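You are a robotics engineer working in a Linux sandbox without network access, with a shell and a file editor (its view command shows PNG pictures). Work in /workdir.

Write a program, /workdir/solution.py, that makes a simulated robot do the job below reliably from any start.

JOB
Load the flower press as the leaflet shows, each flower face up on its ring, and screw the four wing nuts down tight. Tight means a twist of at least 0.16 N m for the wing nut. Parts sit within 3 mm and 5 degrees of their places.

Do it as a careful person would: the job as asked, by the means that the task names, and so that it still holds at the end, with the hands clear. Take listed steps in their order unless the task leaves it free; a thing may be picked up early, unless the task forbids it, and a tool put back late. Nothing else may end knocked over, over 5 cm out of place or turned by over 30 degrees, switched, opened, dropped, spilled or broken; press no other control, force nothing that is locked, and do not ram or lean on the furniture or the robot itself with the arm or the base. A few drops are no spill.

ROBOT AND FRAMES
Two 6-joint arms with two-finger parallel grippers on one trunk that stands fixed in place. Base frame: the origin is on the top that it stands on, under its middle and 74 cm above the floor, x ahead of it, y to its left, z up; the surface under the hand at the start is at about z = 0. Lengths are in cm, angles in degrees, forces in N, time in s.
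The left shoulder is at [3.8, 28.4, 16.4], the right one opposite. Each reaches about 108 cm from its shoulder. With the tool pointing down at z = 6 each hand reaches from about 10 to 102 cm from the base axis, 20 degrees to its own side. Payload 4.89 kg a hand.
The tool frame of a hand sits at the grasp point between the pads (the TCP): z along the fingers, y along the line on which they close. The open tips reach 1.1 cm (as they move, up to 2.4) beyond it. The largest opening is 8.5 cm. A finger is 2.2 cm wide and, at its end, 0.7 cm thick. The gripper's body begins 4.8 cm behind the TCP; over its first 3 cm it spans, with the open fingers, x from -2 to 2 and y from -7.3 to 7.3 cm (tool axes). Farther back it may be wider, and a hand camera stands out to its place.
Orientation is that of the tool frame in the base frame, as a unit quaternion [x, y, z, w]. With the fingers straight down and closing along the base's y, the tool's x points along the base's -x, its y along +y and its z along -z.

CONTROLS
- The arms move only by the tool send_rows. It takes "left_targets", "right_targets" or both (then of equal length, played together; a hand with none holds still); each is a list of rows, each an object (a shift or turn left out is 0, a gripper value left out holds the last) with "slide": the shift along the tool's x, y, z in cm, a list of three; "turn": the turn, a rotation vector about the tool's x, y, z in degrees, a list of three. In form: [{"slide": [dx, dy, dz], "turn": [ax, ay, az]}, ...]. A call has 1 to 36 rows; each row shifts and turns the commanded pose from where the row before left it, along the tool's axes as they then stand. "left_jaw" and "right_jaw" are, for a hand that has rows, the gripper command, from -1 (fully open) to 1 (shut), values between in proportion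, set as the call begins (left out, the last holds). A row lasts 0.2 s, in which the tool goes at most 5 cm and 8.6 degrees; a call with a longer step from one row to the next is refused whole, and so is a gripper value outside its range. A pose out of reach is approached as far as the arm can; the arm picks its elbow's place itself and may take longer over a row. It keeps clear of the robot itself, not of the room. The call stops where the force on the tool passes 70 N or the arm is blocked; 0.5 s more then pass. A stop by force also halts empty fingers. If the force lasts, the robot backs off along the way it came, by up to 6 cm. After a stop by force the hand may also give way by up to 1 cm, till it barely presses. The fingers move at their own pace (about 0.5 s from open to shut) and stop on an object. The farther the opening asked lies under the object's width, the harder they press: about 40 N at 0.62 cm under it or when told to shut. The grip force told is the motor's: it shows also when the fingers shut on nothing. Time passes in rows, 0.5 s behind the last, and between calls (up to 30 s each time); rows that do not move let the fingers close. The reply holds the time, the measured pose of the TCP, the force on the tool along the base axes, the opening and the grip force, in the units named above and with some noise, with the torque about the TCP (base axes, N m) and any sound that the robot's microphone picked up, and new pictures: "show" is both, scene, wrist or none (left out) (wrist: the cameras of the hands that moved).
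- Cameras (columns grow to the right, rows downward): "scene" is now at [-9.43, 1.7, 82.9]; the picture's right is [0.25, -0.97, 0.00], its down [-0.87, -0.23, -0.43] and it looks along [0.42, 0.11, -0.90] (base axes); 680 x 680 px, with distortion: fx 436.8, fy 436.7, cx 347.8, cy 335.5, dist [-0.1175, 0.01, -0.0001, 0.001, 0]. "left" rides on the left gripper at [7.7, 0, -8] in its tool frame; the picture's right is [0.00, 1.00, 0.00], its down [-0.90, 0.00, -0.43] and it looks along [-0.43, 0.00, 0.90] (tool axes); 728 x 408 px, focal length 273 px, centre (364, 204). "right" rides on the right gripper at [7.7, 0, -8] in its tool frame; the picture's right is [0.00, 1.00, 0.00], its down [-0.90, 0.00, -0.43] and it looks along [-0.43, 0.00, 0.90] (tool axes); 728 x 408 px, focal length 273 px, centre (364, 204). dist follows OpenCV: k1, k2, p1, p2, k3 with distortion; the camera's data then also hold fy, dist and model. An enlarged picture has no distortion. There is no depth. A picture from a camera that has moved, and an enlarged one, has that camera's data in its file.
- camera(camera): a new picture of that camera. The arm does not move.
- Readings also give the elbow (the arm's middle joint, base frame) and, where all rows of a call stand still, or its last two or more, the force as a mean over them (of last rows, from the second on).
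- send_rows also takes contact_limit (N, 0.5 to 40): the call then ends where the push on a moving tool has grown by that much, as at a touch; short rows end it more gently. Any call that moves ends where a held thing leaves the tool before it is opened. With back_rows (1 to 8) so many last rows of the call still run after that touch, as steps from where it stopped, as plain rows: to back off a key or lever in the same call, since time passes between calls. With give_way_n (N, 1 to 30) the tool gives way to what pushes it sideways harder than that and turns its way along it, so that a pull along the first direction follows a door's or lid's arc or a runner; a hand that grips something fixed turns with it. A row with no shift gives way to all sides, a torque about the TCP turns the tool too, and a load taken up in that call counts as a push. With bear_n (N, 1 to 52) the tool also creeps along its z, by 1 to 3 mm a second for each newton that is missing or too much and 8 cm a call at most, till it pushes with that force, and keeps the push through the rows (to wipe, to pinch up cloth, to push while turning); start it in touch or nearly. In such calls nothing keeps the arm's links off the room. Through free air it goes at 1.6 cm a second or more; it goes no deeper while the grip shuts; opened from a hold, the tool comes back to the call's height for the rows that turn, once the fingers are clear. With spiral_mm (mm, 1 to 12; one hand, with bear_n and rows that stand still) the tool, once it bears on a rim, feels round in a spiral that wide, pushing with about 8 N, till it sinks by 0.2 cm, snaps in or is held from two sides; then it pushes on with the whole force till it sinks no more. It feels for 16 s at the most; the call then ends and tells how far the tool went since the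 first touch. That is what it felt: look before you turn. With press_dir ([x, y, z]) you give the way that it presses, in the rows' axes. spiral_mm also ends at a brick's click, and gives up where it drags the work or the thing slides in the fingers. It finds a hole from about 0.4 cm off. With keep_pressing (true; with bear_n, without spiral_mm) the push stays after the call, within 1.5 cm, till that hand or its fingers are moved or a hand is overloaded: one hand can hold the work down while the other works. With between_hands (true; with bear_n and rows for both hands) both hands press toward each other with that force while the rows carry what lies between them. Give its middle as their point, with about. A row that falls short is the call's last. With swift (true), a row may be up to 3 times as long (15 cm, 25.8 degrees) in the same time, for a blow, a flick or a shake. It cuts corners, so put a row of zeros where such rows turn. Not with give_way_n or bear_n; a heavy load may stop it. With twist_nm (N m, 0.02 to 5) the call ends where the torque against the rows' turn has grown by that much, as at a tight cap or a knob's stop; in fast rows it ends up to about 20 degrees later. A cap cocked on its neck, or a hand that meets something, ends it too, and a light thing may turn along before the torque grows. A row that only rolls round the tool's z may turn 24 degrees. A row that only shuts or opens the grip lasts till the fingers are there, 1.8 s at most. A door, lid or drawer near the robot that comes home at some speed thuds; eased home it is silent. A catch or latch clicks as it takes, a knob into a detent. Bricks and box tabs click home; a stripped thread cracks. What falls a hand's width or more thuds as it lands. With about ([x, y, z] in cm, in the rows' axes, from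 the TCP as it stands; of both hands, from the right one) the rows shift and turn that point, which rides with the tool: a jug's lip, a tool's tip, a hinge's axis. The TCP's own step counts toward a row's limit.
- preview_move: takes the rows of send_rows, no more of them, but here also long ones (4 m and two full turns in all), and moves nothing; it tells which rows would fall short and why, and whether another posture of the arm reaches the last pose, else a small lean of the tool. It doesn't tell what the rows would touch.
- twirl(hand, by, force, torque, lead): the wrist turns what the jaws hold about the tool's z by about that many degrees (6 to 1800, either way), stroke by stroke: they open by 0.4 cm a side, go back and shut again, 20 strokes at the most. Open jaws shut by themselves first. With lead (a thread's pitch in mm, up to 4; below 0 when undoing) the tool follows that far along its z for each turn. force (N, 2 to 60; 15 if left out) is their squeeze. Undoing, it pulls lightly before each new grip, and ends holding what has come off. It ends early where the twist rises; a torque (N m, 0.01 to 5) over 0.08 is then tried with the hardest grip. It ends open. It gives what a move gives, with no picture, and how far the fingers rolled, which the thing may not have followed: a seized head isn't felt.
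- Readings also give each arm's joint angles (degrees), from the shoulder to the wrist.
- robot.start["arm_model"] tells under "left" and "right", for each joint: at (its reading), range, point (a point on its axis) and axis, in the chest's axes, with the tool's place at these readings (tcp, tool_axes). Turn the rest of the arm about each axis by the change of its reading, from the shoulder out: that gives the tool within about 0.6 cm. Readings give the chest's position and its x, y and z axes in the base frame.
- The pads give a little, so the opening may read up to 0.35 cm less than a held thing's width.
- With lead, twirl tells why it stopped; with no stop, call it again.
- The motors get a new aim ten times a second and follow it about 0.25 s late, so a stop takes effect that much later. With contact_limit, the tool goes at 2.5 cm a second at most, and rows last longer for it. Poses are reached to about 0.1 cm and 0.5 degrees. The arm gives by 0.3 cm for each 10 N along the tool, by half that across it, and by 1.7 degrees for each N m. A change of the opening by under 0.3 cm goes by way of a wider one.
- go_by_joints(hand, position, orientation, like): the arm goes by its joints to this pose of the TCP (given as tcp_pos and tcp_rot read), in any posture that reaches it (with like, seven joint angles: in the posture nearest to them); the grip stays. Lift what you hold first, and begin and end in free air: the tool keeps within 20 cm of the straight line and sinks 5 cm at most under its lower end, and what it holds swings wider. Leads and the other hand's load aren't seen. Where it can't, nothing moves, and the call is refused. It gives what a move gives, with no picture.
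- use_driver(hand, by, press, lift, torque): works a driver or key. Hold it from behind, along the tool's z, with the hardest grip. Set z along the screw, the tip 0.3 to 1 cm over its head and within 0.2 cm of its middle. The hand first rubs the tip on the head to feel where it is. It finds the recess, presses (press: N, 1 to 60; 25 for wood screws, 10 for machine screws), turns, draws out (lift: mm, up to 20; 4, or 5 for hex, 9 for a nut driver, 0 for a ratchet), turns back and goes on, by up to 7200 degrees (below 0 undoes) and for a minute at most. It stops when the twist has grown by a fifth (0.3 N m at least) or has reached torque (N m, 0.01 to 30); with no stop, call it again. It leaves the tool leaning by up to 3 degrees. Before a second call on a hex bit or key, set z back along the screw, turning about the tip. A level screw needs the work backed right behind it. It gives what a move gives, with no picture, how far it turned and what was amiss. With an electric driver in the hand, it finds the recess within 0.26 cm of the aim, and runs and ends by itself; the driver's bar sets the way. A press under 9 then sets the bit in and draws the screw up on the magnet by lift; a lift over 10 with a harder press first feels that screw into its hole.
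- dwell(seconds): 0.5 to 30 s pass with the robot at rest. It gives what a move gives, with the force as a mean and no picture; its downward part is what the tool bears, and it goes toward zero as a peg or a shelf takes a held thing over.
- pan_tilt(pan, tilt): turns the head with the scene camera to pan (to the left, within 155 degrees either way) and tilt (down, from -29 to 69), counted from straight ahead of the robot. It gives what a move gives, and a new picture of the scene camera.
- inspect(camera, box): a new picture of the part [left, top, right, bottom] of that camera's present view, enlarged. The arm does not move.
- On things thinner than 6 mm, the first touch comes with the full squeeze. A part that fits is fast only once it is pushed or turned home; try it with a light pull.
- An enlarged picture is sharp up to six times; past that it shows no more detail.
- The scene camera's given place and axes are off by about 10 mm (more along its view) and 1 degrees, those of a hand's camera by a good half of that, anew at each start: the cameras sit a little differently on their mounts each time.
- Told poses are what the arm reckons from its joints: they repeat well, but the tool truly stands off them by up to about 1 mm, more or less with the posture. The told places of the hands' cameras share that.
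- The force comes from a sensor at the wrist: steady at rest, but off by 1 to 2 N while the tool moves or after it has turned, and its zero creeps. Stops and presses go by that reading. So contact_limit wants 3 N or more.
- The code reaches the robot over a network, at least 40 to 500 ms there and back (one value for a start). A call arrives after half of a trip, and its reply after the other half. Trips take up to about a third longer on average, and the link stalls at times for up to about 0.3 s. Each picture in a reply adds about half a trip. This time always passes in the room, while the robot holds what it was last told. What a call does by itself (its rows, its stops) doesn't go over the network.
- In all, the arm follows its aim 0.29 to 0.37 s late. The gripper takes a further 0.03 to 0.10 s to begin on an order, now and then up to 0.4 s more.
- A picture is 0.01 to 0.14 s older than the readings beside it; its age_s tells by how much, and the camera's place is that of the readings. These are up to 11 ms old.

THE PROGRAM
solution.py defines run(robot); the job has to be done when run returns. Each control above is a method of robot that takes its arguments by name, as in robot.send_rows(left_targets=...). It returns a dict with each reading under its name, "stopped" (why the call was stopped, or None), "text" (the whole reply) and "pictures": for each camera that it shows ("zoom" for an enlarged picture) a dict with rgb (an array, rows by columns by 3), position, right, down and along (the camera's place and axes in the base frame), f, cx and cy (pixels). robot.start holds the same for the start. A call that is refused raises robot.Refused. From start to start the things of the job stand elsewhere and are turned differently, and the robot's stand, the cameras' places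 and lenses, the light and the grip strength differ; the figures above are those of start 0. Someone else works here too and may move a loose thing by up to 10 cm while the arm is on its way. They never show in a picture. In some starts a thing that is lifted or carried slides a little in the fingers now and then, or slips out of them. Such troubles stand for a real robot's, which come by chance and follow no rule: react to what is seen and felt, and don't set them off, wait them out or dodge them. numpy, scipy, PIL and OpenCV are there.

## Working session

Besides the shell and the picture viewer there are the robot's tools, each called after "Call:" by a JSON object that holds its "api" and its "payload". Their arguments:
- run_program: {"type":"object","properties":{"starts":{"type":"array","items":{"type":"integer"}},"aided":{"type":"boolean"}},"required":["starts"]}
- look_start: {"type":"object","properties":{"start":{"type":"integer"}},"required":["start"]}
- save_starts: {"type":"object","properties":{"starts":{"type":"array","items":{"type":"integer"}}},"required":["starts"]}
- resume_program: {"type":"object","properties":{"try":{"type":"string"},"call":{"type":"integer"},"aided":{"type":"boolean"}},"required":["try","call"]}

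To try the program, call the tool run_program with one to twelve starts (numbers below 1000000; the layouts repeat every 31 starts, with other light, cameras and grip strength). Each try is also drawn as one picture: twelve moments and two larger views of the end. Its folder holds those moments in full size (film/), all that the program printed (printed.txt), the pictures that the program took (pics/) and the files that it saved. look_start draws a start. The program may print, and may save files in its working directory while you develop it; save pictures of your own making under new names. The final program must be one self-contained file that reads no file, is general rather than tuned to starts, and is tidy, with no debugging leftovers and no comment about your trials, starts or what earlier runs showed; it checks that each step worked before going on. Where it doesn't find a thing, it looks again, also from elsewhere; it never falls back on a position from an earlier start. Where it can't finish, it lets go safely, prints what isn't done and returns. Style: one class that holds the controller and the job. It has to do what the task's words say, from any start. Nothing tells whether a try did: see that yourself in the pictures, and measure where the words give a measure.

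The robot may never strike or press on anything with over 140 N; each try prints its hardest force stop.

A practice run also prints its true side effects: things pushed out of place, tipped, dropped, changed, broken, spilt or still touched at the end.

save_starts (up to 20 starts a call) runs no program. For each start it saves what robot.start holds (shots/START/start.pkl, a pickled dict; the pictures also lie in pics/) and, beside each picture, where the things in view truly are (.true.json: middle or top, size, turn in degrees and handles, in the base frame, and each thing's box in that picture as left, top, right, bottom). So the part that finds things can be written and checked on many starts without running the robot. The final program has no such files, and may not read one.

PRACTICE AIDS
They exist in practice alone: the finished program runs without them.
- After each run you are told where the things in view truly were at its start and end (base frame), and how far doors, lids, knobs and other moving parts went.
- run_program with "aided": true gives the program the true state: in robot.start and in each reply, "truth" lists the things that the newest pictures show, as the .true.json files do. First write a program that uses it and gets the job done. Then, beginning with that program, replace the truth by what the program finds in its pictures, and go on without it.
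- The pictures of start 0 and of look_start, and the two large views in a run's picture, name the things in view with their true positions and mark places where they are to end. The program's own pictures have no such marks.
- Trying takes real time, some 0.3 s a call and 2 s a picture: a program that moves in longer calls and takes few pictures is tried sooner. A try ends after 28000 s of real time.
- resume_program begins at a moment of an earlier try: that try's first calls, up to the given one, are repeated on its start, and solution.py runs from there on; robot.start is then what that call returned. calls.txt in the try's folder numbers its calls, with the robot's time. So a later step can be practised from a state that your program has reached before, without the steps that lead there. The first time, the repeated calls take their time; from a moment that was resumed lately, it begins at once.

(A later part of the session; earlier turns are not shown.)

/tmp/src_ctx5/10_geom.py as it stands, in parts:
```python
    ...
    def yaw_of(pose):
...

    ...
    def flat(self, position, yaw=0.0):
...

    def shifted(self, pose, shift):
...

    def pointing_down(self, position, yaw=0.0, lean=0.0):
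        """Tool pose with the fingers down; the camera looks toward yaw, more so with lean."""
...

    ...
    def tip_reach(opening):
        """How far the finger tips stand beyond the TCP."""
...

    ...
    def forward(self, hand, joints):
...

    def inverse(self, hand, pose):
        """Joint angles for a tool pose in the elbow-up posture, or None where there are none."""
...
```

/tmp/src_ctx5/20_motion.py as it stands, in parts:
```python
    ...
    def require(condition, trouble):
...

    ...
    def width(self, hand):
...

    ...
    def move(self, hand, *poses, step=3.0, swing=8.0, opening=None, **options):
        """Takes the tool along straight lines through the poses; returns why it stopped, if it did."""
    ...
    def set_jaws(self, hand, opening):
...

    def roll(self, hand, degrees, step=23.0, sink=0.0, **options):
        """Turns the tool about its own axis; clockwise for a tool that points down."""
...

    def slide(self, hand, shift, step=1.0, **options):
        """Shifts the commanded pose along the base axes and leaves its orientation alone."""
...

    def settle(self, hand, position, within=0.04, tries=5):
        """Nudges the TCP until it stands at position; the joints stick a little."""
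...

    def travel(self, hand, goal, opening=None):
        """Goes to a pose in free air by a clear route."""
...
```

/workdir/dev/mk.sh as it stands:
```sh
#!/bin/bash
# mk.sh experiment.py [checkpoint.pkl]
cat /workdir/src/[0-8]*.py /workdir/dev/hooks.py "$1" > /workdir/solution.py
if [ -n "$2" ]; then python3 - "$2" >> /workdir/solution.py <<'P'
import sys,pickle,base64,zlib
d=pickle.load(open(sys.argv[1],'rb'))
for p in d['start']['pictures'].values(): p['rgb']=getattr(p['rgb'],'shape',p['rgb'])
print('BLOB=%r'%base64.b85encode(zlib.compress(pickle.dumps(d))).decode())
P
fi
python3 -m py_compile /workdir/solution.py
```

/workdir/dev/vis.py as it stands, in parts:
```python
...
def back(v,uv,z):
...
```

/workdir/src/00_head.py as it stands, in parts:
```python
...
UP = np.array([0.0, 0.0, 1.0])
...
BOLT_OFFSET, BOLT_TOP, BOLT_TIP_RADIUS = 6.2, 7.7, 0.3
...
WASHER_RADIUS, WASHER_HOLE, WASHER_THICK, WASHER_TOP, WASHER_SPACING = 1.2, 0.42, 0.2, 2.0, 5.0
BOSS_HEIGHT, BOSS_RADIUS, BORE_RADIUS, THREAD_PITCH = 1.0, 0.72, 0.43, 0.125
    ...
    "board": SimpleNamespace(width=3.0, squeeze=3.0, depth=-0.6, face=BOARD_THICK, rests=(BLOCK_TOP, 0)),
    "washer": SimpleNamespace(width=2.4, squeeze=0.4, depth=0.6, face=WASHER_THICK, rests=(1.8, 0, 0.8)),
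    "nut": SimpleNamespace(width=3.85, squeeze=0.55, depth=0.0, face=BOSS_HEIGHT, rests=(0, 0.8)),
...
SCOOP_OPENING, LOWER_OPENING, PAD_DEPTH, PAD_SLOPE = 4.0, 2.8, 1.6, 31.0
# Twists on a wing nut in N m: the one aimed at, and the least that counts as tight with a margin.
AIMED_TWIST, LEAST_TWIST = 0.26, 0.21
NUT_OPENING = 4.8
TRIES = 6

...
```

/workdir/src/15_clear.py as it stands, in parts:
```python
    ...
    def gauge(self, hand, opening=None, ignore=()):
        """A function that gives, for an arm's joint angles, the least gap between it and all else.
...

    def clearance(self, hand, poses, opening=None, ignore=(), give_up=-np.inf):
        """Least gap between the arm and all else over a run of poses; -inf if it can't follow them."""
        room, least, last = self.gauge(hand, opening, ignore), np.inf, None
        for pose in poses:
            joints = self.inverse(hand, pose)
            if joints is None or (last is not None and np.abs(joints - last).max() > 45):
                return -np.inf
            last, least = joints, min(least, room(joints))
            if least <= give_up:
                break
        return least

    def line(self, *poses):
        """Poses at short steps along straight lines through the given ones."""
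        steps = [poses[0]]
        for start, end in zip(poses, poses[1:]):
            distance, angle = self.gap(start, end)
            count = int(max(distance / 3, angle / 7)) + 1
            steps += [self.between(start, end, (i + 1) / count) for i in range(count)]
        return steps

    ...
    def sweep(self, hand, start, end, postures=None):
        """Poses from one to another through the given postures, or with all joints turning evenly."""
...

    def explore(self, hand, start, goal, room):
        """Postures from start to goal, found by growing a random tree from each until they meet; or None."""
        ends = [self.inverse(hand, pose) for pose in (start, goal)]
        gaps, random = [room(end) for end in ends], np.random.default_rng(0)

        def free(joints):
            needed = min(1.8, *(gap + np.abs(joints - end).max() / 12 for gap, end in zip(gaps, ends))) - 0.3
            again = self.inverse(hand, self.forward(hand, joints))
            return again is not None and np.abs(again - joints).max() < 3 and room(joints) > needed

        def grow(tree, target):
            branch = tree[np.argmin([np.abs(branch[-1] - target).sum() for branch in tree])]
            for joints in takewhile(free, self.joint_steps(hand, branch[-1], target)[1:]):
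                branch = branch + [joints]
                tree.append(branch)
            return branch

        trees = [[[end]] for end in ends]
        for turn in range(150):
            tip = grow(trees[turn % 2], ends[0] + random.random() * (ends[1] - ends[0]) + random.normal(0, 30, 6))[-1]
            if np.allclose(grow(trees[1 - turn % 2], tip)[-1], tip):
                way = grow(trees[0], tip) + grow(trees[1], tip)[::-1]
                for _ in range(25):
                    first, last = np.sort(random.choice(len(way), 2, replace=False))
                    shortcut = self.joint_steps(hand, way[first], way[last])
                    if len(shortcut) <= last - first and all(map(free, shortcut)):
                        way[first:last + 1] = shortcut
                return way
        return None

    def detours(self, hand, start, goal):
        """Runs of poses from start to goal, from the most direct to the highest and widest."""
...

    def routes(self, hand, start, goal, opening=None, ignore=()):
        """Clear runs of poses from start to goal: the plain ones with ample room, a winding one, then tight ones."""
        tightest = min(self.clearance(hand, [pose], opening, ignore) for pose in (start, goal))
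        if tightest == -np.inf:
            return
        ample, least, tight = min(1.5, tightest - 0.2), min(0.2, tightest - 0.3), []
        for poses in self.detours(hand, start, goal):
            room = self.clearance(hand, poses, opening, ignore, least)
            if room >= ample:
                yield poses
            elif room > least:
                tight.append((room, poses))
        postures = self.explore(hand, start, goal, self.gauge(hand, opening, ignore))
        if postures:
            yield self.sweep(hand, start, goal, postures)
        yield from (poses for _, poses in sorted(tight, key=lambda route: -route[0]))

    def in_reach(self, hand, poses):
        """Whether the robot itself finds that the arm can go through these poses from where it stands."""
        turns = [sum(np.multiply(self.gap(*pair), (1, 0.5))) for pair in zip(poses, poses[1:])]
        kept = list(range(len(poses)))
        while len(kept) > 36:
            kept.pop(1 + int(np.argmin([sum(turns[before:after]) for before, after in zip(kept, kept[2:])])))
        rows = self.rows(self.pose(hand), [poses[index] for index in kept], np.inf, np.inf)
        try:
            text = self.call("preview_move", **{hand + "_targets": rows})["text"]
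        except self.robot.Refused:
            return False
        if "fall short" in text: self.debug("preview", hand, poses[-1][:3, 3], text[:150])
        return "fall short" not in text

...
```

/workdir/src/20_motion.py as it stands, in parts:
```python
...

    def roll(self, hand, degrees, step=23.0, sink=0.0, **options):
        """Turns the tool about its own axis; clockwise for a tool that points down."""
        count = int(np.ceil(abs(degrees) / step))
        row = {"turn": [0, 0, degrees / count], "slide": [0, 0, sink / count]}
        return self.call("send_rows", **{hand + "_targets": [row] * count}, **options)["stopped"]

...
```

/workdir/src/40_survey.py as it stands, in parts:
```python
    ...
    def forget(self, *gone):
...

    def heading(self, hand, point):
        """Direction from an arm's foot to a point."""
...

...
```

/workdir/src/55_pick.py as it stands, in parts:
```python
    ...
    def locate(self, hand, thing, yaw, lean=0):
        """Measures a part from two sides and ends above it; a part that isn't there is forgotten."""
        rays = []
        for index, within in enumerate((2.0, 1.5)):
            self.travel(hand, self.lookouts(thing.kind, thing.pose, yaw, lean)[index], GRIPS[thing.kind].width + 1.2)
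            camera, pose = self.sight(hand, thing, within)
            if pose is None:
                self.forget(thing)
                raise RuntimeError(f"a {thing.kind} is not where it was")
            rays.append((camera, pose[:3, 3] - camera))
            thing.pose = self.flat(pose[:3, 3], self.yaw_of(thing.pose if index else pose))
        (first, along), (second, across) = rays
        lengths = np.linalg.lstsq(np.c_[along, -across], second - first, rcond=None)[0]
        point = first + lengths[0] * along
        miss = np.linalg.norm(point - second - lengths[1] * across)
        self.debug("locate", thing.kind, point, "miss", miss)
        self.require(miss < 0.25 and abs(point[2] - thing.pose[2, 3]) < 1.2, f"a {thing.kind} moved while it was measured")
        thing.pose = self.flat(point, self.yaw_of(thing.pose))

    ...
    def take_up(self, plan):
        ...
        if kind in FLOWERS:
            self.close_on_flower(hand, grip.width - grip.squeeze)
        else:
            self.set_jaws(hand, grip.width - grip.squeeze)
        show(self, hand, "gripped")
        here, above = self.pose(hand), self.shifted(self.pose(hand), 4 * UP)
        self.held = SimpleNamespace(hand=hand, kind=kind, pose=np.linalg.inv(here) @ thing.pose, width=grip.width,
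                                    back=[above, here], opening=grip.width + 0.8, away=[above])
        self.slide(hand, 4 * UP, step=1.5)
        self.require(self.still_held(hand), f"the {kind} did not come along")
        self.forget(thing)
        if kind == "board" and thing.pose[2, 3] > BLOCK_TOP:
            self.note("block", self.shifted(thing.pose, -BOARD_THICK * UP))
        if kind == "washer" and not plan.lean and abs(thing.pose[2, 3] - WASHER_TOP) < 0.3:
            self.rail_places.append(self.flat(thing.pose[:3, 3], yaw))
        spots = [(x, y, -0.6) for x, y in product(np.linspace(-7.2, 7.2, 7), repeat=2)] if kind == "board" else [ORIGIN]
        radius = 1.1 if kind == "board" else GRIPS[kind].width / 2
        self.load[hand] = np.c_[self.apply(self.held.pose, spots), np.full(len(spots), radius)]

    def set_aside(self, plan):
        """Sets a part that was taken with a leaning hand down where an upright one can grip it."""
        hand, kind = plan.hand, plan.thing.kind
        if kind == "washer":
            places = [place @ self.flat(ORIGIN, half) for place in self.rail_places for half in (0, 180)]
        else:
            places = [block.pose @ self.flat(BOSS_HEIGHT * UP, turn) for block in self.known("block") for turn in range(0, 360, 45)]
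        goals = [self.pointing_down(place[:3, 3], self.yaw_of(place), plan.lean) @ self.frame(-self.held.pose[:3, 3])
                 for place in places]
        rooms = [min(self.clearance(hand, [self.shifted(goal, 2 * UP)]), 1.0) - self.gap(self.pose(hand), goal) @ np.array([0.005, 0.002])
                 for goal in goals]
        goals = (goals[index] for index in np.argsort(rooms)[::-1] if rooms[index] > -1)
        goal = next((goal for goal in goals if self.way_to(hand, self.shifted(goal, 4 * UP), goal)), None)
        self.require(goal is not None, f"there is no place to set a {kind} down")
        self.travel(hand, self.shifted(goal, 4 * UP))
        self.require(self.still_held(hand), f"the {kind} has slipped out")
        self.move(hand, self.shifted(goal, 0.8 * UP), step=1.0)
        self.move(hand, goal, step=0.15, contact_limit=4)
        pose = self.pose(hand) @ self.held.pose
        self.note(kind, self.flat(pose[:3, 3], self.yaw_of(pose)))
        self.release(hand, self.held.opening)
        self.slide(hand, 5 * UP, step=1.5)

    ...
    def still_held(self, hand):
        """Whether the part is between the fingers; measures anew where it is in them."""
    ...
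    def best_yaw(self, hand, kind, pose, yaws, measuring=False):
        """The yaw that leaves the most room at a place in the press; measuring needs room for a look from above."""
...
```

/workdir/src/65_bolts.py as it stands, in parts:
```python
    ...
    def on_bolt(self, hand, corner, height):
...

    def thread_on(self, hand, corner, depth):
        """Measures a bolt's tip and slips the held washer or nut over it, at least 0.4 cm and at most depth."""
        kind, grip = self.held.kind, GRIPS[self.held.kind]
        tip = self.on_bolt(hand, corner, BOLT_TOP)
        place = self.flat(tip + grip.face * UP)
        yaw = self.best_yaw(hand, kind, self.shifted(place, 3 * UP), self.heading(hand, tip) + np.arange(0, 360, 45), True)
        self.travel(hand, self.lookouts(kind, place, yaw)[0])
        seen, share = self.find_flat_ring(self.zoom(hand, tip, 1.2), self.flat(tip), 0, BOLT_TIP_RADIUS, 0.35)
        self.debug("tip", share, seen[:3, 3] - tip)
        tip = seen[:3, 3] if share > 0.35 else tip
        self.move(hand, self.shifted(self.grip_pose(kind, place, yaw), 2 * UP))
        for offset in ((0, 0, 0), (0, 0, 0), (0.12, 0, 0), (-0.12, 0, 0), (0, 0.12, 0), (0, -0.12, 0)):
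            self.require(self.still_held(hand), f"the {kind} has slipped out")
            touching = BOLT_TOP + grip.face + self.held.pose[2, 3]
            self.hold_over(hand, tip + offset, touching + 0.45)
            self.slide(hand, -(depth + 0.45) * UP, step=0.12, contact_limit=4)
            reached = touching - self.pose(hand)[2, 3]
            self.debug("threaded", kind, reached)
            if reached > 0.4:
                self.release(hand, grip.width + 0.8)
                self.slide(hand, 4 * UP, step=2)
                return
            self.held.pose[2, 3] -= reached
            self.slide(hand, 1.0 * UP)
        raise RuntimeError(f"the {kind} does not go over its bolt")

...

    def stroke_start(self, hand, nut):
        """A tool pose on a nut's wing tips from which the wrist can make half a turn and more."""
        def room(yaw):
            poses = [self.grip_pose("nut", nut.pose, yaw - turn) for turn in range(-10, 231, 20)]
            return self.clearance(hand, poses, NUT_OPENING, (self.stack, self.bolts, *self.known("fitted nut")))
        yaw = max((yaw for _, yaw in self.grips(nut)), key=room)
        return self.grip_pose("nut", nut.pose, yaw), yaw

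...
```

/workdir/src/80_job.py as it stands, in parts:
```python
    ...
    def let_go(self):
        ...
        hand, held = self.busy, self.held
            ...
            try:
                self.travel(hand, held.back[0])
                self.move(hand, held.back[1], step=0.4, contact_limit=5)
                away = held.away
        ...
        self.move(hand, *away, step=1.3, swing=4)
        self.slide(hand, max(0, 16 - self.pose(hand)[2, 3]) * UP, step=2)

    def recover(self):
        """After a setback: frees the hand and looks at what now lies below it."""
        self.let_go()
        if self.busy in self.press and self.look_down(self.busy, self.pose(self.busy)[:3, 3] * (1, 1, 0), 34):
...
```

```bash
cd /workdir; cut -c1-200 runs/048_start6/log.txt; ls runs/048_start6/pics/*.png | tail -14
```

```text
[748s #601] sight nut 0.918 [36.68  9.2   7.9 ] -136.776
[750s #604] sight nut 1.028 [36.68  9.21  7.9 ] 46.539
[750s #604] locate nut [36.68  9.19  7.93] miss 0.004
[755s #608] down None
[761s #613] stroke 0 j6 100.0 z 10.12 T 0.01 0.0 -0.12 -0.12 F [-0.8, 4.0, -0.6] [-0.1, 2.3, -0.4] 2.07 1.0 
[764s #615]    open -0.14 -0.14 [-0.4, 1.1, -1.1]
[776s #620] stroke 1 j6 99.8 z 10.07 T 0.09 0.09 -0.17 -0.19 F [1.6, 2.3, -1.5] [1.4, 2.1, -1.5] 2.04 1.0 
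[778s #622]    open -0.22 -0.23 [0.6, 2.5, -1.5]
[790s #627] stroke 2 j6 100.3 z 10.1 T 0.01 0.0 -0.18 -0.2 F [1.5, 2.4, -1.1] [1.4, 2.6, -1.4] 2.07 0.6 
[793s #629]    open -0.23 -0.22 [1.5, 2.1, -1.0]
[805s #634] stroke 3 j6 99.8 z 10.08 T -0.01 -0.01 -0.19 -0.19 F [0.9, 2.4, -1.1] [1.2, 2.3, -1.2] 2.04 0.6 
[807s #636]    open -0.22 -0.23 [1.0, 2.7, -1.1]
[819s #641] stroke 4 j6 100.2 z 10.1 T 0.0 -0.01 -0.18 -0.18 F [1.0, 3.4, -0.8] [0.7, 3.2, -0.8] 2.07 1.4 
[821s #643]    open -0.23 -0.23 [1.4, 3.4, -1.2]
[834s #649] stroke 5 j6 100.1 z 10.1 T -0.01 0.0 -0.19 -0.19 F [1.5, 2.5, -1.3] [1.3, 2.1, -1.4] 2.04 0.8 
[836s #651]    open -0.24 -0.23 [1.6, 2.2, -1.2]
[848s #656] stroke 6 j6 100.2 z 10.12 T -0.02 -0.02 -0.18 -0.19 F [0.7, 2.8, -0.3] [0.8, 2.6, -0.5] 2.07 0.8 
[850s #658]    open -0.22 -0.22 [0.8, 2.7, -0.5]
[863s #663] stroke 7 j6 100.1 z 10.11 T 0.0 0.0 -0.19 -0.19 F [1.0, 2.7, -0.8] [0.7, 2.4, -1.1] 2.04 0.9 
[865s #665]    open -0.22 -0.22 [0.9, 2.2, -0.6]
[877s #670] stroke 8 j6 100.1 z 10.08 T 0.0 0.0 -0.19 -0.2 F [1.0, 2.5, -0.3] [0.7, 2.5, 0.0] 2.11 1.1 
[879s #672]    open -0.23 -0.22 [1.0, 2.5, -0.7]
[892s #677] stroke 9 j6 100.3 z 10.09 T -0.01 0.0 -0.19 -0.2 F [1.1, 2.1, -0.5] [1.0, 2.1, -0.7] 2.04 1.0 
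[894s #679]    open -0.23 -0.23 [0.9, 1.7, -0.8]
[906s #684] stroke 10 j6 100.3 z 10.09 T 0.0 0.02 -0.2 -0.21 F [1.7, 5.0, -0.9] [1.7, 3.8, -0.6] 2.07 0.6 
[908s #686]    open -0.22 -0.23 [1.4, 2.8, -1.3]
[920s #691] stroke 11 j6 100.1 z 10.13 T 0.01 0.0 -0.18 -0.2 F [0.4, 3.2, -1.8] [0.4, 3.5, -1.2] 2.04 0.7 
[923s #693]    open -0.22 -0.22 [0.3, 3.1, -0.6]
[933s #699] stroke 12 j6 39.9 z 10.07 T 0.0 0.0 0.01 -0.1 F [0.8, 1.4, -0.6] [1.1, 1.4, 0.0] 2.11 4.6 stopped in row 19 (right hand): the torque grew by the amount asked; t
[936s #701]   step 41.7 0.05 0.06 2.21 6.1
[938s #703]   step 43.2 0.26 0.26 2.28 7.6
[941s #705]   step 45.0 0.42 0.42 2.41 10.2
[943s #708] free -0.15 -0.15
[948s #713] sight nut 0.98 [24.29 -3.23  7.9 ] 154.624
[950s #716] sight nut 1.109 [24.32 -3.17  7.9 ] 157.779
[950s #716] locate nut [24.29 -3.23  8.02] miss 0.001
[957s #720] down None
[970s #729] stroke 0 j6 100.2 z 10.16 T 0.0 -0.01 -0.18 -0.21 F [1.2, 4.9, -0.9] [1.9, 3.4, -1.0] 2.35 0.3 
[972s #731]    open -0.22 -0.21 [1.6, 2.9, -0.8]
[984s #736] stroke 1 j6 99.9 z 10.19 T -0.01 -0.01 -0.18 -0.18 F [0.8, 4.2, -0.3] [1.0, 3.9, -0.8] 2.28 0.7 
[987s #738]    open -0.22 -0.22 [0.6, 2.9, -0.8]
[999s #743] stroke 2 j6 100.1 z 10.14 T 0.0 -0.01 -0.2 -0.22 F [1.5, 4.6, -1.0] [1.9, 3.4, -0.9] 2.31 0.4 
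[1001s #745]    open -0.22 -0.22 [1.9, 2.9, -1.1]
[1013s #750] stroke 3 j6 100.1 z 10.19 T 0.0 0.01 -0.18 -0.19 F [0.8, 2.8, -1.1] [0.6, 2.8, -1.2] 2.35 0.6 
[1016s #752]    open -0.23 -0.23 [0.9, 2.6, -1.1]
[1028s #757] stroke 4 j6 99.9 z 10.14 T -0.01 0.0 -0.18 -0.19 F [0.4, 3.5, 0.3] [0.8, 4.1, 0.2] 2.31 1.0 
[1030s #759]    open -0.22 -0.21 [1.0, 3.2, 0.0]
[1042s #765] stroke 5 j6 100.0 z 10.17 T -0.01 -0.01 -0.17 -0.18 F [0.6, 3.4, -0.6] [1.1, 3.4, -0.6] 2.35 1.3 
[1045s #767]    open -0.2 -0.21 [0.7, 3.5, -0.8]
[1057s #772] stroke 6 j6 100.4 z 10.14 T 0.0 0.0 -0.2 -0.2 F [0.0, 4.0, -0.3] [0.0, 3.8, -0.3] 2.41 0.7 
[1059s #774]    open -0.23 -0.22 [0.2, 2.7, -0.4]
[1071s #779] stroke 7 j6 100.3 z 10.15 T 0.01 0.0 -0.22 -0.22 F [2.0, 2.5, -0.5] [1.6, 2.5, -0.9] 2.31 0.6 
[1073s #781]    open -0.23 -0.23 [1.7, 2.0, -0.8]
[1086s #786] stroke 8 j6 100.1 z 10.17 T 0.01 0.01 -0.2 -0.2 F [0.8, 3.0, -0.4] [0.3, 2.6, -0.2] 2.35 0.5 
[1088s #788]    open -0.22 -0.23 [0.6, 2.8, -0.6]
[1100s #793] stroke 9 j6 100.0 z 10.19 T 0.0 0.0 -0.18 -0.21 F [0.3, 4.4, -0.5] [0.9, 3.3, -0.5] 2.41 0.6 
[1102s #795]    open -0.23 -0.22 [0.9, 2.5, 0.0]
[1114s #800] stroke 10 j6 100.2 z 10.16 T 0.0 0.01 -0.19 -0.2 F [0.7, 3.8, -1.0] [0.8, 3.8, -1.2] 2.31 1.3 
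[1117s #802]    open -0.23 -0.23 [0.5, 2.9, -0.9]
[1129s #807] stroke 11 j6 100.1 z 10.13 T -0.01 0.0 -0.03 -0.03 F [1.0, 6.9, -0.3] [0.6, 7.0, -0.5] 2.48 2.9 
[1131s #809]    open -0.23 -0.23 [0.7, 2.9, -0.4]
[1139s #815] stroke 12 j6 -78.7 z 10.13 T 0.0 0.0 0.01 -0.02 F [0.3, 0.0, 0.2] [0.4, 0.0, -0.2] 2.28 0.1 stopped in row 5 (right hand): the torque grew by the amount asked; th
[1142s #817]   step -76.6 -0.01 -0.02 2.28 0.1
[1144s #819]   step -74.5 -0.02 0.0 2.28 0.2
[1146s #821]   step -72.9 0.06 0.05 2.35 1.6
[1148s #823]   step -71.0 0.2 0.21 2.48 3.1
[1150s #825]   step -68.9 0.28 0.27 2.52 4.2
[1152s #827]   step -66.9 0.27 0.27 2.52 4.3
[1155s #829]   step -65.2 0.29 0.3 2.55 5.9
[1157s #832] free -0.02 -0.02
runs/048_start6/pics/652_zoom.png
runs/048_start6/pics/655_zoom.png
runs/048_start6/pics/660_zoom.png
runs/048_start6/pics/665_zoom.png
runs/048_start6/pics/702_zoom.png
runs/048_start6/pics/754_zoom.png
runs/048_start6/pics/762_zoom.png
runs/048_start6/pics/769_zoom.png
runs/048_start6/pics/772_zoom.png
runs/048_start6/pics/781_zoom.png
runs/048_start6/pics/785_zoom.png
runs/048_start6/pics/823_zoom.png
runs/048_start6/pics/874_zoom.png
runs/048_start6/pics/889_zoom.png
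```

```bash
cd /workdir; grep -ci "crack\|sound\|heard" runs/048_start6/text.txt; python3 - <<'P'
import re
def sub(path, old, new):
    s=open(path).read(); assert s.count(old)==1,(path,old,s.count(old)); open(path,'w').write(s.replace(old,new))
s=open('src/65_bolts.py').read()
s=s[:s.index('    def stroke_start(')]+'''    def straddle(self, hand, nut, height):
        """Tool pose with a finger on either side of a nut's wings, and with room for the wrist to turn on."""
        poses = [self.pointing_down((*nut.pose[:2, 3], height), self.yaw_of(nut.pose) + half) for half in (0, 180)]
        postures = [(self.inverse(hand, pose), pose) for pose in poses]
        usable = [pose for joints, pose in postures if joints is not None and -STROKE_END - 45 < joints[5] < STROKE_END - 45]
        self.require(usable, f"the {hand} hand does not reach a nut")
        return usable[0]

    def stroke(self, hand, briskly):
        """Turns the wrist to the end of its stroke; True, with the fingers open, if the nut came tight on the way.

        The sensor's zero wanders as the wrist turns, so the twist is taken against a reading with the fingers open.
        """
        if briskly:
            self.roll(hand, STROKE_END - self.joints(hand)[5], 16, twist_nm=0.2)
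        slack = self.now[hand + "_torque"][2]
        for _ in range(round((STROKE_END - self.joints(hand)[5]) / 8)):
            self.require(not self.roll(hand, 8), "the hand is stopped while it turns a nut")
            twist = self.now[hand + "_torque"][2]
            slack = min(slack, twist)
            if twist - slack >= AIMED_TWIST:
                self.set_jaws(hand, CLEAR_OF_WINGS)
                slack = self.now[hand + "_torque"][2]
                self.debug("probe", self.joints(hand)[5], twist, slack)
                if twist - slack >= AIMED_TWIST:
                    return True
                self.set_jaws(hand, ASTRIDE_WINGS)
        return False

    def screw_down(self, corner):
        """Pushes a nut round by its wings, half a turn at a time, until it is tight on its washer."""
        hand, seated = self.busy, self.level + WASHER_THICK + BOSS_HEIGHT
        nut = SimpleNamespace(kind="nut", pose=self.flat(self.on_bolt(hand, corner, BOLT_TOP + 0.2)))
        yaws = self.heading(hand, nut.pose[:3, 3]) + np.arange(0, 360, 45)
        self.locate(hand, nut, self.best_yaw(hand, "nut", self.shifted(nut.pose, 3 * UP), yaws, True))
        start = self.straddle(hand, nut, seated + 0.15 + self.tip_reach(ASTRIDE_WINGS))
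        self.travel(hand, self.shifted(start, 3.5 * UP), ASTRIDE_WINGS)
        self.set_jaws(hand, ASTRIDE_WINGS)
        self.require(not self.move(hand, start, step=0.5, contact_limit=5), "the way to a nut's wings is blocked")
        to_go = nut.pose[2, 3] - seated
        while True:
            self.settle(hand, start[:3, 3], 0.08, 3)
            if self.stroke(hand, to_go > 0.16):
                break
            self.debug("stroke", to_go, self.joints(hand)[5], self.pose(hand)[:3, 3], self.width(hand), self.now[hand + "_torque"][2])
            to_go -= THREAD_PITCH / 2
            self.require(to_go > -0.4, "a nut turns without getting tight")
            self.set_jaws(hand, CLEAR_OF_WINGS)
            self.require(not self.roll(hand, -2 * STROKE_END), "the hand is stopped while it turns back")
            self.set_jaws(hand, ASTRIDE_WINGS)
        self.slide(hand, 4 * UP, step=2)
        self.require(to_go < 0.3, "a nut is stuck above its washer")

'''
open('src/65_bolts.py','w').write(s)
sub('src/00_head.py','''# Twists on a wing nut in N m: the one aimed at, and the least that counts as tight with a margin.
AIMED_TWIST, LEAST_TWIST = 0.26, 0.21
NUT_OPENING = 4.8
''','''# Turning a wing nut: the two openings of the fingers, the wrist angle at which a stroke ends, and the twist in N m.
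ASTRIDE_WINGS, CLEAR_OF_WINGS, STROKE_END, AIMED_TWIST = 2.1, 4.8, 100, 0.24
''')
sub('src/20_motion.py','''    def roll(self, hand, degrees, step=23.0, sink=0.0, **options):''','''    def roll(self, hand, degrees, step=23.0, **options):''')
sub('src/20_motion.py','''        row = {"turn": [0, 0, degrees / count], "slide": [0, 0, sink / count]}
''','''        row = {"turn": [0, 0, float(degrees / count)]}
''')
sub('src/65_bolts.py','''            reached = touching - self.pose(hand)[2, 3]
            self.debug("threaded", kind, reached)
''','''            reached = touching - self.pose(hand)[2, 3]
            if 0.15 < reached < 0.5:
                self.debug("pushing again", reached)
                self.slide(hand, (reached - depth) * UP, step=0.08, contact_limit=4)
                reached = touching - self.pose(hand)[2, 3]
            self.debug("threaded", kind, reached)
''')
sub('src/65_bolts.py','self.held.pose[2, 3] -= reached','self.held.pose[2, 3] -= min(reached, 0)')
sub('src/00_head.py','width=2.4, squeeze=0.4,','width=2.4, squeeze=0.55,')
sub('src/55_pick.py','''        goals = (goals[index] for index in np.argsort(rooms)[::-1] if rooms[index] > -1)
        goal = next((goal for goal in goals if''','''        roomy = [goals[index] for index in np.argsort(rooms)[::-1] if rooms[index] > -1]
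        goal = next((goal for goal in roomy if''')
sub('src/55_pick.py','''        self.require(self.still_held(hand), f"the {kind} did not come along")
        self.forget(thing)
''','''        self.forget(thing)
        self.require(self.still_held(hand), f"the {kind} did not come along")
''')
# routes
s=open('src/15_clear.py').read()
a=s.index('    def routes('); b=s.index('    def in_reach(')
s=s[:a]+'''    def routes(self, hand, start, goal, opening=None, ignore=()):
        """Clear runs of poses from start to goal: the plain ones with ample room, a winding one, then tight ones."""
        room, ends = self.gauge(hand, opening, ignore), [self.inverse(hand, pose) for pose in (start, goal)]
        if any(end is None for end in ends):
            return
        gaps = [room(end) for end in ends]

        def free(wanted, joints):
            """Near an end that has less room than is wanted, that much will do."""
            pose = self.forward(hand, joints)
            away = [np.dot(self.gap(pose, end), (1, 1 / 8)) for end in (start, goal)]
            return room(joints) > min(wanted, *(gap - 0.3 + max(0, far - 3) / 4 for gap, far in zip(gaps, away)))

        def plain(wanted):
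            for poses in self.detours(hand, start, goal):
                postures = self.postures(hand, poses)
                if postures and all(free(wanted, joints) for joints in postures):
                    yield poses

        yield from plain(1.5)
        winding = self.explore(hand, ends, partial(free, 1.5))
        if winding:
            yield self.sweep(hand, start, goal, winding)
        yield from plain(0.2)

'''+s[b:]
a=s.index('    def explore('); b=s.index('        def grow(')
s=s[:a]+'''    def explore(self, hand, ends, roomy):
        """Postures from one end to the other, found by growing a random tree from each until they meet; or None."""
        random = np.random.default_rng(0)

        def free(joints):
            again = self.inverse(hand, self.forward(hand, joints))
            return again is not None and np.abs(again - joints).max() < 3 and roomy(joints)

'''+s[b:]
a=s.index('    def clearance('); b=s.index('    def line(')
s=s[:a]+'''    def postures(self, hand, poses):
        """Joint angles along a run of poses, or None if the arm can't follow them."""
        postures = []
        for pose in poses:
            joints = self.inverse(hand, pose)
            if joints is None or (postures and np.abs(joints - postures[-1]).max() > 45):
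                return None
            postures.append(joints)
        return postures

    def clearance(self, hand, poses, opening=None, ignore=(), give_up=-np.inf):
        """Least gap between the arm and all else over a run of poses; -inf if it can't follow them."""
        postures, least = self.postures(hand, poses), np.inf
        if postures is None:
            return -np.inf
        for gap in map(self.gauge(hand, opening, ignore), postures):
            least = min(least, gap)
            if least <= give_up:
                break
        return least

'''+s[b:]
open('src/15_clear.py','w').write(s)
sub('src/80_job.py','''            try:
                self.travel(hand, held.back[0])''','''            try:
                self.slide(hand, 4 * UP, step=1.5)
                self.travel(hand, held.back[0])''')
sub('src/80_job.py','''        self.slide(hand, max(0, 16 - self.pose(hand)[2, 3]) * UP, step=2)
''','''        self.slide(hand, max(0, 16 - self.pose(hand)[2, 3]) * UP, step=2)
        wound = self.joints(hand)[5]
        if abs(wound) > 160:
            self.roll(hand, -20 * np.sign(wound))
''')
P
cat dev/b1.py; cat dev/b3.py dev/b6.py
```

```text
0
exec(open('/workdir/dev/bench.py').read())
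import sys,time
for n in map(int,sys.argv[1:]):
    s=scene(n)
    if s is None: print(n,'no base'); continue
    print(n,s.bolts.pose[:2,3],[(t.pose[:2,3].round().tolist(),round(s.wrap(s.yaw_of(t.pose),90))) for t in s.known('pad')])
    for lvl in (1.8,3.0,4.2):
        t=time.time()
        try:
            p=s.plan_pad(s.known('pad'),lvl); print('  ',p.hand,p.pad.pose[:2,3],p.flip,p.turn,round(p.merit,2),round(s.yaw_of(p.seat)),s.swing,round(time.time()-t,1)); p.pad.kind='block'; p.pad.pose=s.shifted(p.pad.pose,-0.7*UP); parked(s)
        except RuntimeError as e: print('  ',e); break
exec(open('/workdir/dev/bench.py').read())
s=scene(14)
hand='left'
for pi,ang in ((0,-167),(1,-81)):
  pad=s.known('pad')[pi]
  for flip in (1,-1):
    turn=round(s.wrap(ang-s.yaw_of(pad.pose)))
    path=s.scoop_path(pad.pose,turn,flip); seat=s.pad_seat(hand,0,1.8); hover=s.pad_hover(seat,s.pad_grip(flip)[0])
    print(pi,flip,s.inverse(hand,path[0]),s.inverse(hand,path[-1]),s.inverse(hand,hover))
    s.load[hand]=s.pad_grip(flip)[1]
    print('  ends',why(s,hand,[path[-1]],0.7,(pad,)),why(s,hand,[hover],0.7,(pad,)))
    print('  ',[why(s,hand,r,0.7,(pad,)) for r in islice(s.detours(hand,path[-1],hover),0,30,3)])
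    print('  carry',next(s.routes(hand,path[-1],hover,0.7,(pad,)),None) is not None)
    s.load[hand]=NO_LOAD
    print('  way',s.way_to(hand,path[0],opening=4) is not None,[why(s,hand,r,4,()) for r in islice(s.detours(hand,s.pose(hand),path[0]),0,30,3)])
exec(open('/workdir/dev/bench.py').read())
import sys
for run in sys.argv[1:]:
    n=int(run.split('start')[1]); s=from_ck(glob.glob(run+'/ck_s1_*')[0])
    T=[(KIND[t['name']],np.array(t['centre'][:2])) for t in things(n) if t['name'] in KIND]
    for l in open(run+'/text.txt'):
        c=int(l.split()[0][1:])
        if l.split()[1]=='camera' and c<105:
            cam=l.split("'")[3]; v=s.view(cam,load(pic(run,c)))
            for h in s.arms: put(s,h,v.told@np.linalg.inv(s.mounts[h]) if h==cam else s.parking(h))
            s.things=[t for t in s.things if t.kind not in s.finders]; s.take_stock(v)
            out={}
            for t in s.things:
                if t.kind in('washer','nut'):
                    ok=any(k==t.kind and np.linalg.norm(p-t.pose[:2,3])<2 for k,p in T)
                    out.setdefault(t.kind+('' if ok else '?'),[]).append(t.pose[:2,3].round().astype(int).tolist()+[round(float(s.refine(v,t.kind,t.pose)[1]),2)])
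            print(n,c,cam,{k:(v if '?' in k else [x[2] for x in v]) for k,v in out.items() if 'wash' in k})
```

```bash
cd /workdir; (time python3 dev/b1.py 0 1 2 3 4 5 6 7 > /tmp/a.txt) 2>&1 | grep real & python3 dev/b1.py 8 9 10 11 12 13 14 15 > /tmp/b.txt; wait; cat /tmp/a.txt /tmp/b.txt | cut -c1-150; dev/mk.sh dev/full.py
```

```text
real	0m48.580s
0 [32.57 12.76] [([25.0, 32.0], 15), ([26.0, 52.0], -18), ([48.0, 42.0], -11)]
   left [25.8 52.3] 1 0 1.06 180 0 1.7
   left [48.2 42.5] 1 180 1.15 90 0 0.6
   left [25.  32.4] -1 270 1.34 180 0 1.0
1 [28.75  2.01] [([21.0, 22.0], -18), ([27.0, 46.0], 18), ([50.0, 30.0], 13)]
   right [21.  21.7] -1 270 1.37 180 0 1.2
   left [49.8 29.8] -1 0 1.3 -90 0 0.6
   left [27.1 46.5] 1 270 1.21 180 0 0.5
2 [34.32 13.45] [([24.0, 31.0], -33), ([30.0, 56.0], -12), ([49.0, 36.0], -9)]
   left [49.  36.5] 1 0 1.3 -91 0 0.7
   left [30.  55.9] 1 0 1.28 -91 0 0.7
   left [23.9 30.7] -1 180 1.23 89 0 0.5
3 [30.26  3.42] [([20.0, 20.0], -17), ([24.0, 46.0], 33), ([47.0, 33.0], -17)]
   right [19.7 20.2] -1 270 1.37 180 0 1.3
   left [23.6 46.1] -1 180 1.19 180 0 1.5
   left [46.6 33.3] -1 180 0.61 180 0 0.6
4 [29.05 12.32] [([21.0, 30.0], -18), ([24.0, 51.0], -37), ([48.0, 40.0], -17)]
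   left [20.8 29.6] -1 270 1.37 180 0 1.3
   left [24.5 50.8] 1 0 1.24 -90 0 0.8
   left [48.3 40.2] 1 0 1.22 180 0 0.5
5 [30.54  3.84] [([15.0, 22.0], -12), ([26.0, 46.0], -28), ([53.0, 29.0], 7)]
   left [53.2 28.7] -1 0 1.32 -90 0 0.9
   left [15.4 21.7] -1 270 1.31 -180 0 0.7
   left [25.7 46. ] 1 270 1.25 -180 0 0.6
6 [31.33  3.35] [([17.0, 21.0], -8), ([22.0, 46.0], -6), ([44.0, 34.0], 27)]
   left [17.1 21. ] -1 270 1.31 -179 0 1.4
   left [43.6 34.2] -1 0 1.23 -89 0 0.7
   left [22.1 45.5] -1 0 0.3 -89 0 1.6
7 [32.22 11.9 ] [([27.0, 30.0], -6), ([25.0, 53.0], 0), ([52.0, 40.0], 32)]
   left [24.9 52.6] -1 270 1.25 179 0 0.8
   left [51.8 39.8] 1 0 1.35 -91 0 0.6
   right [26.7 30.3] -1 270 1.07 179 0 0.6
8 [30.4  13.17] [([20.0, 26.0], 12), ([26.0, 56.0], 1), ([52.0, 39.0], 33)]
   left [20.5 26.3] -1 270 1.34 -180 0 1.3
   left [26.1 55.8] 1 0 1.24 -90 0 1.4
   left [51.5 39.2] -1 0 1.15 -180 0 0.5
9 [30.75  8.21] [([23.0, 28.0], 7), ([22.0, 51.0], 17), ([44.0, 37.0], 32)]
   left [21.5 50.7] -1 270 1.18 180 0 1.4
   left [44.1 36.6] -1 0 1.27 -90 0 0.5
   left [22.6 27.9] -1 270 1.33 180 0 0.9
10 [29.13  2.63] [([24.0, 25.0], -1), ([28.0, 44.0], -15), ([50.0, 29.0], 1)]
   left [28.3 43.6] -1 270 1.22 180 0 0.7
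   right [23.9 25. ] 1 270 0.24 180 0 0.9
   left [49.8 28.7] 1 180 -0.07 90 0 0.4
11 [ 31.97 -16.09] [([24.0, -2.0], 31), ([16.0, 20.0], -12), ([47.0, 9.0], 29)]
   right [46.9  8.6] 1 0 1.2 -179 0 1.2
   left [15.8 19.8] -1 180 1.17 -179 0 0.7
   right [24.1 -1.5] -1 270 0.71 -179 0 0.5
12 [29.53  3.44] [([19.0, 18.0], 21), ([30.0, 43.0], 2), ([48.0, 30.0], 8)]
   left [48.3 29.8] -1 0 1.3 -90 0 0.8
   left [29.5 43.1] 1 270 1.29 -180 0 0.7
   left [18.8 18.3] -1 270 1.28 -180 0 1.0
13 [31.75  6.98] [([16.0, 20.0], 12), ([38.0, 51.0], 0), ([51.0, 33.0], 7)]
   left [16. 20.] 1 180 1.32 -179 0 0.9
   left [38.1 50.7] -1 0 1.24 -89 0 0.7
   left [50.6 33.1] -1 0 1.03 -89 0 0.4
14 [28.6  11.05] [([18.0, 26.0], 13), ([21.0, 51.0], 9), ([52.0, 38.0], 16)]
   left [18.5 26.2] -1 270 1.33 -180 0 1.1
   left [21.2 50.7] 1 270 0.94 -180 0 1.2
   right [52.2 37.6] -1 90 0.44 -180 90 1.0
15 [33.87 14.8 ] [([26.0, 32.0], -7), ([20.0, 54.0], 3), ([49.0, 40.0], -22)]
   left [26.1 32.2] -1 270 1.25 91 0 0.7
   left [49.2 39.7] -1 0 1.25 -89 0 0.5
   left [20.3 54.5] 1 270 1.25 -179 0 0.5
```

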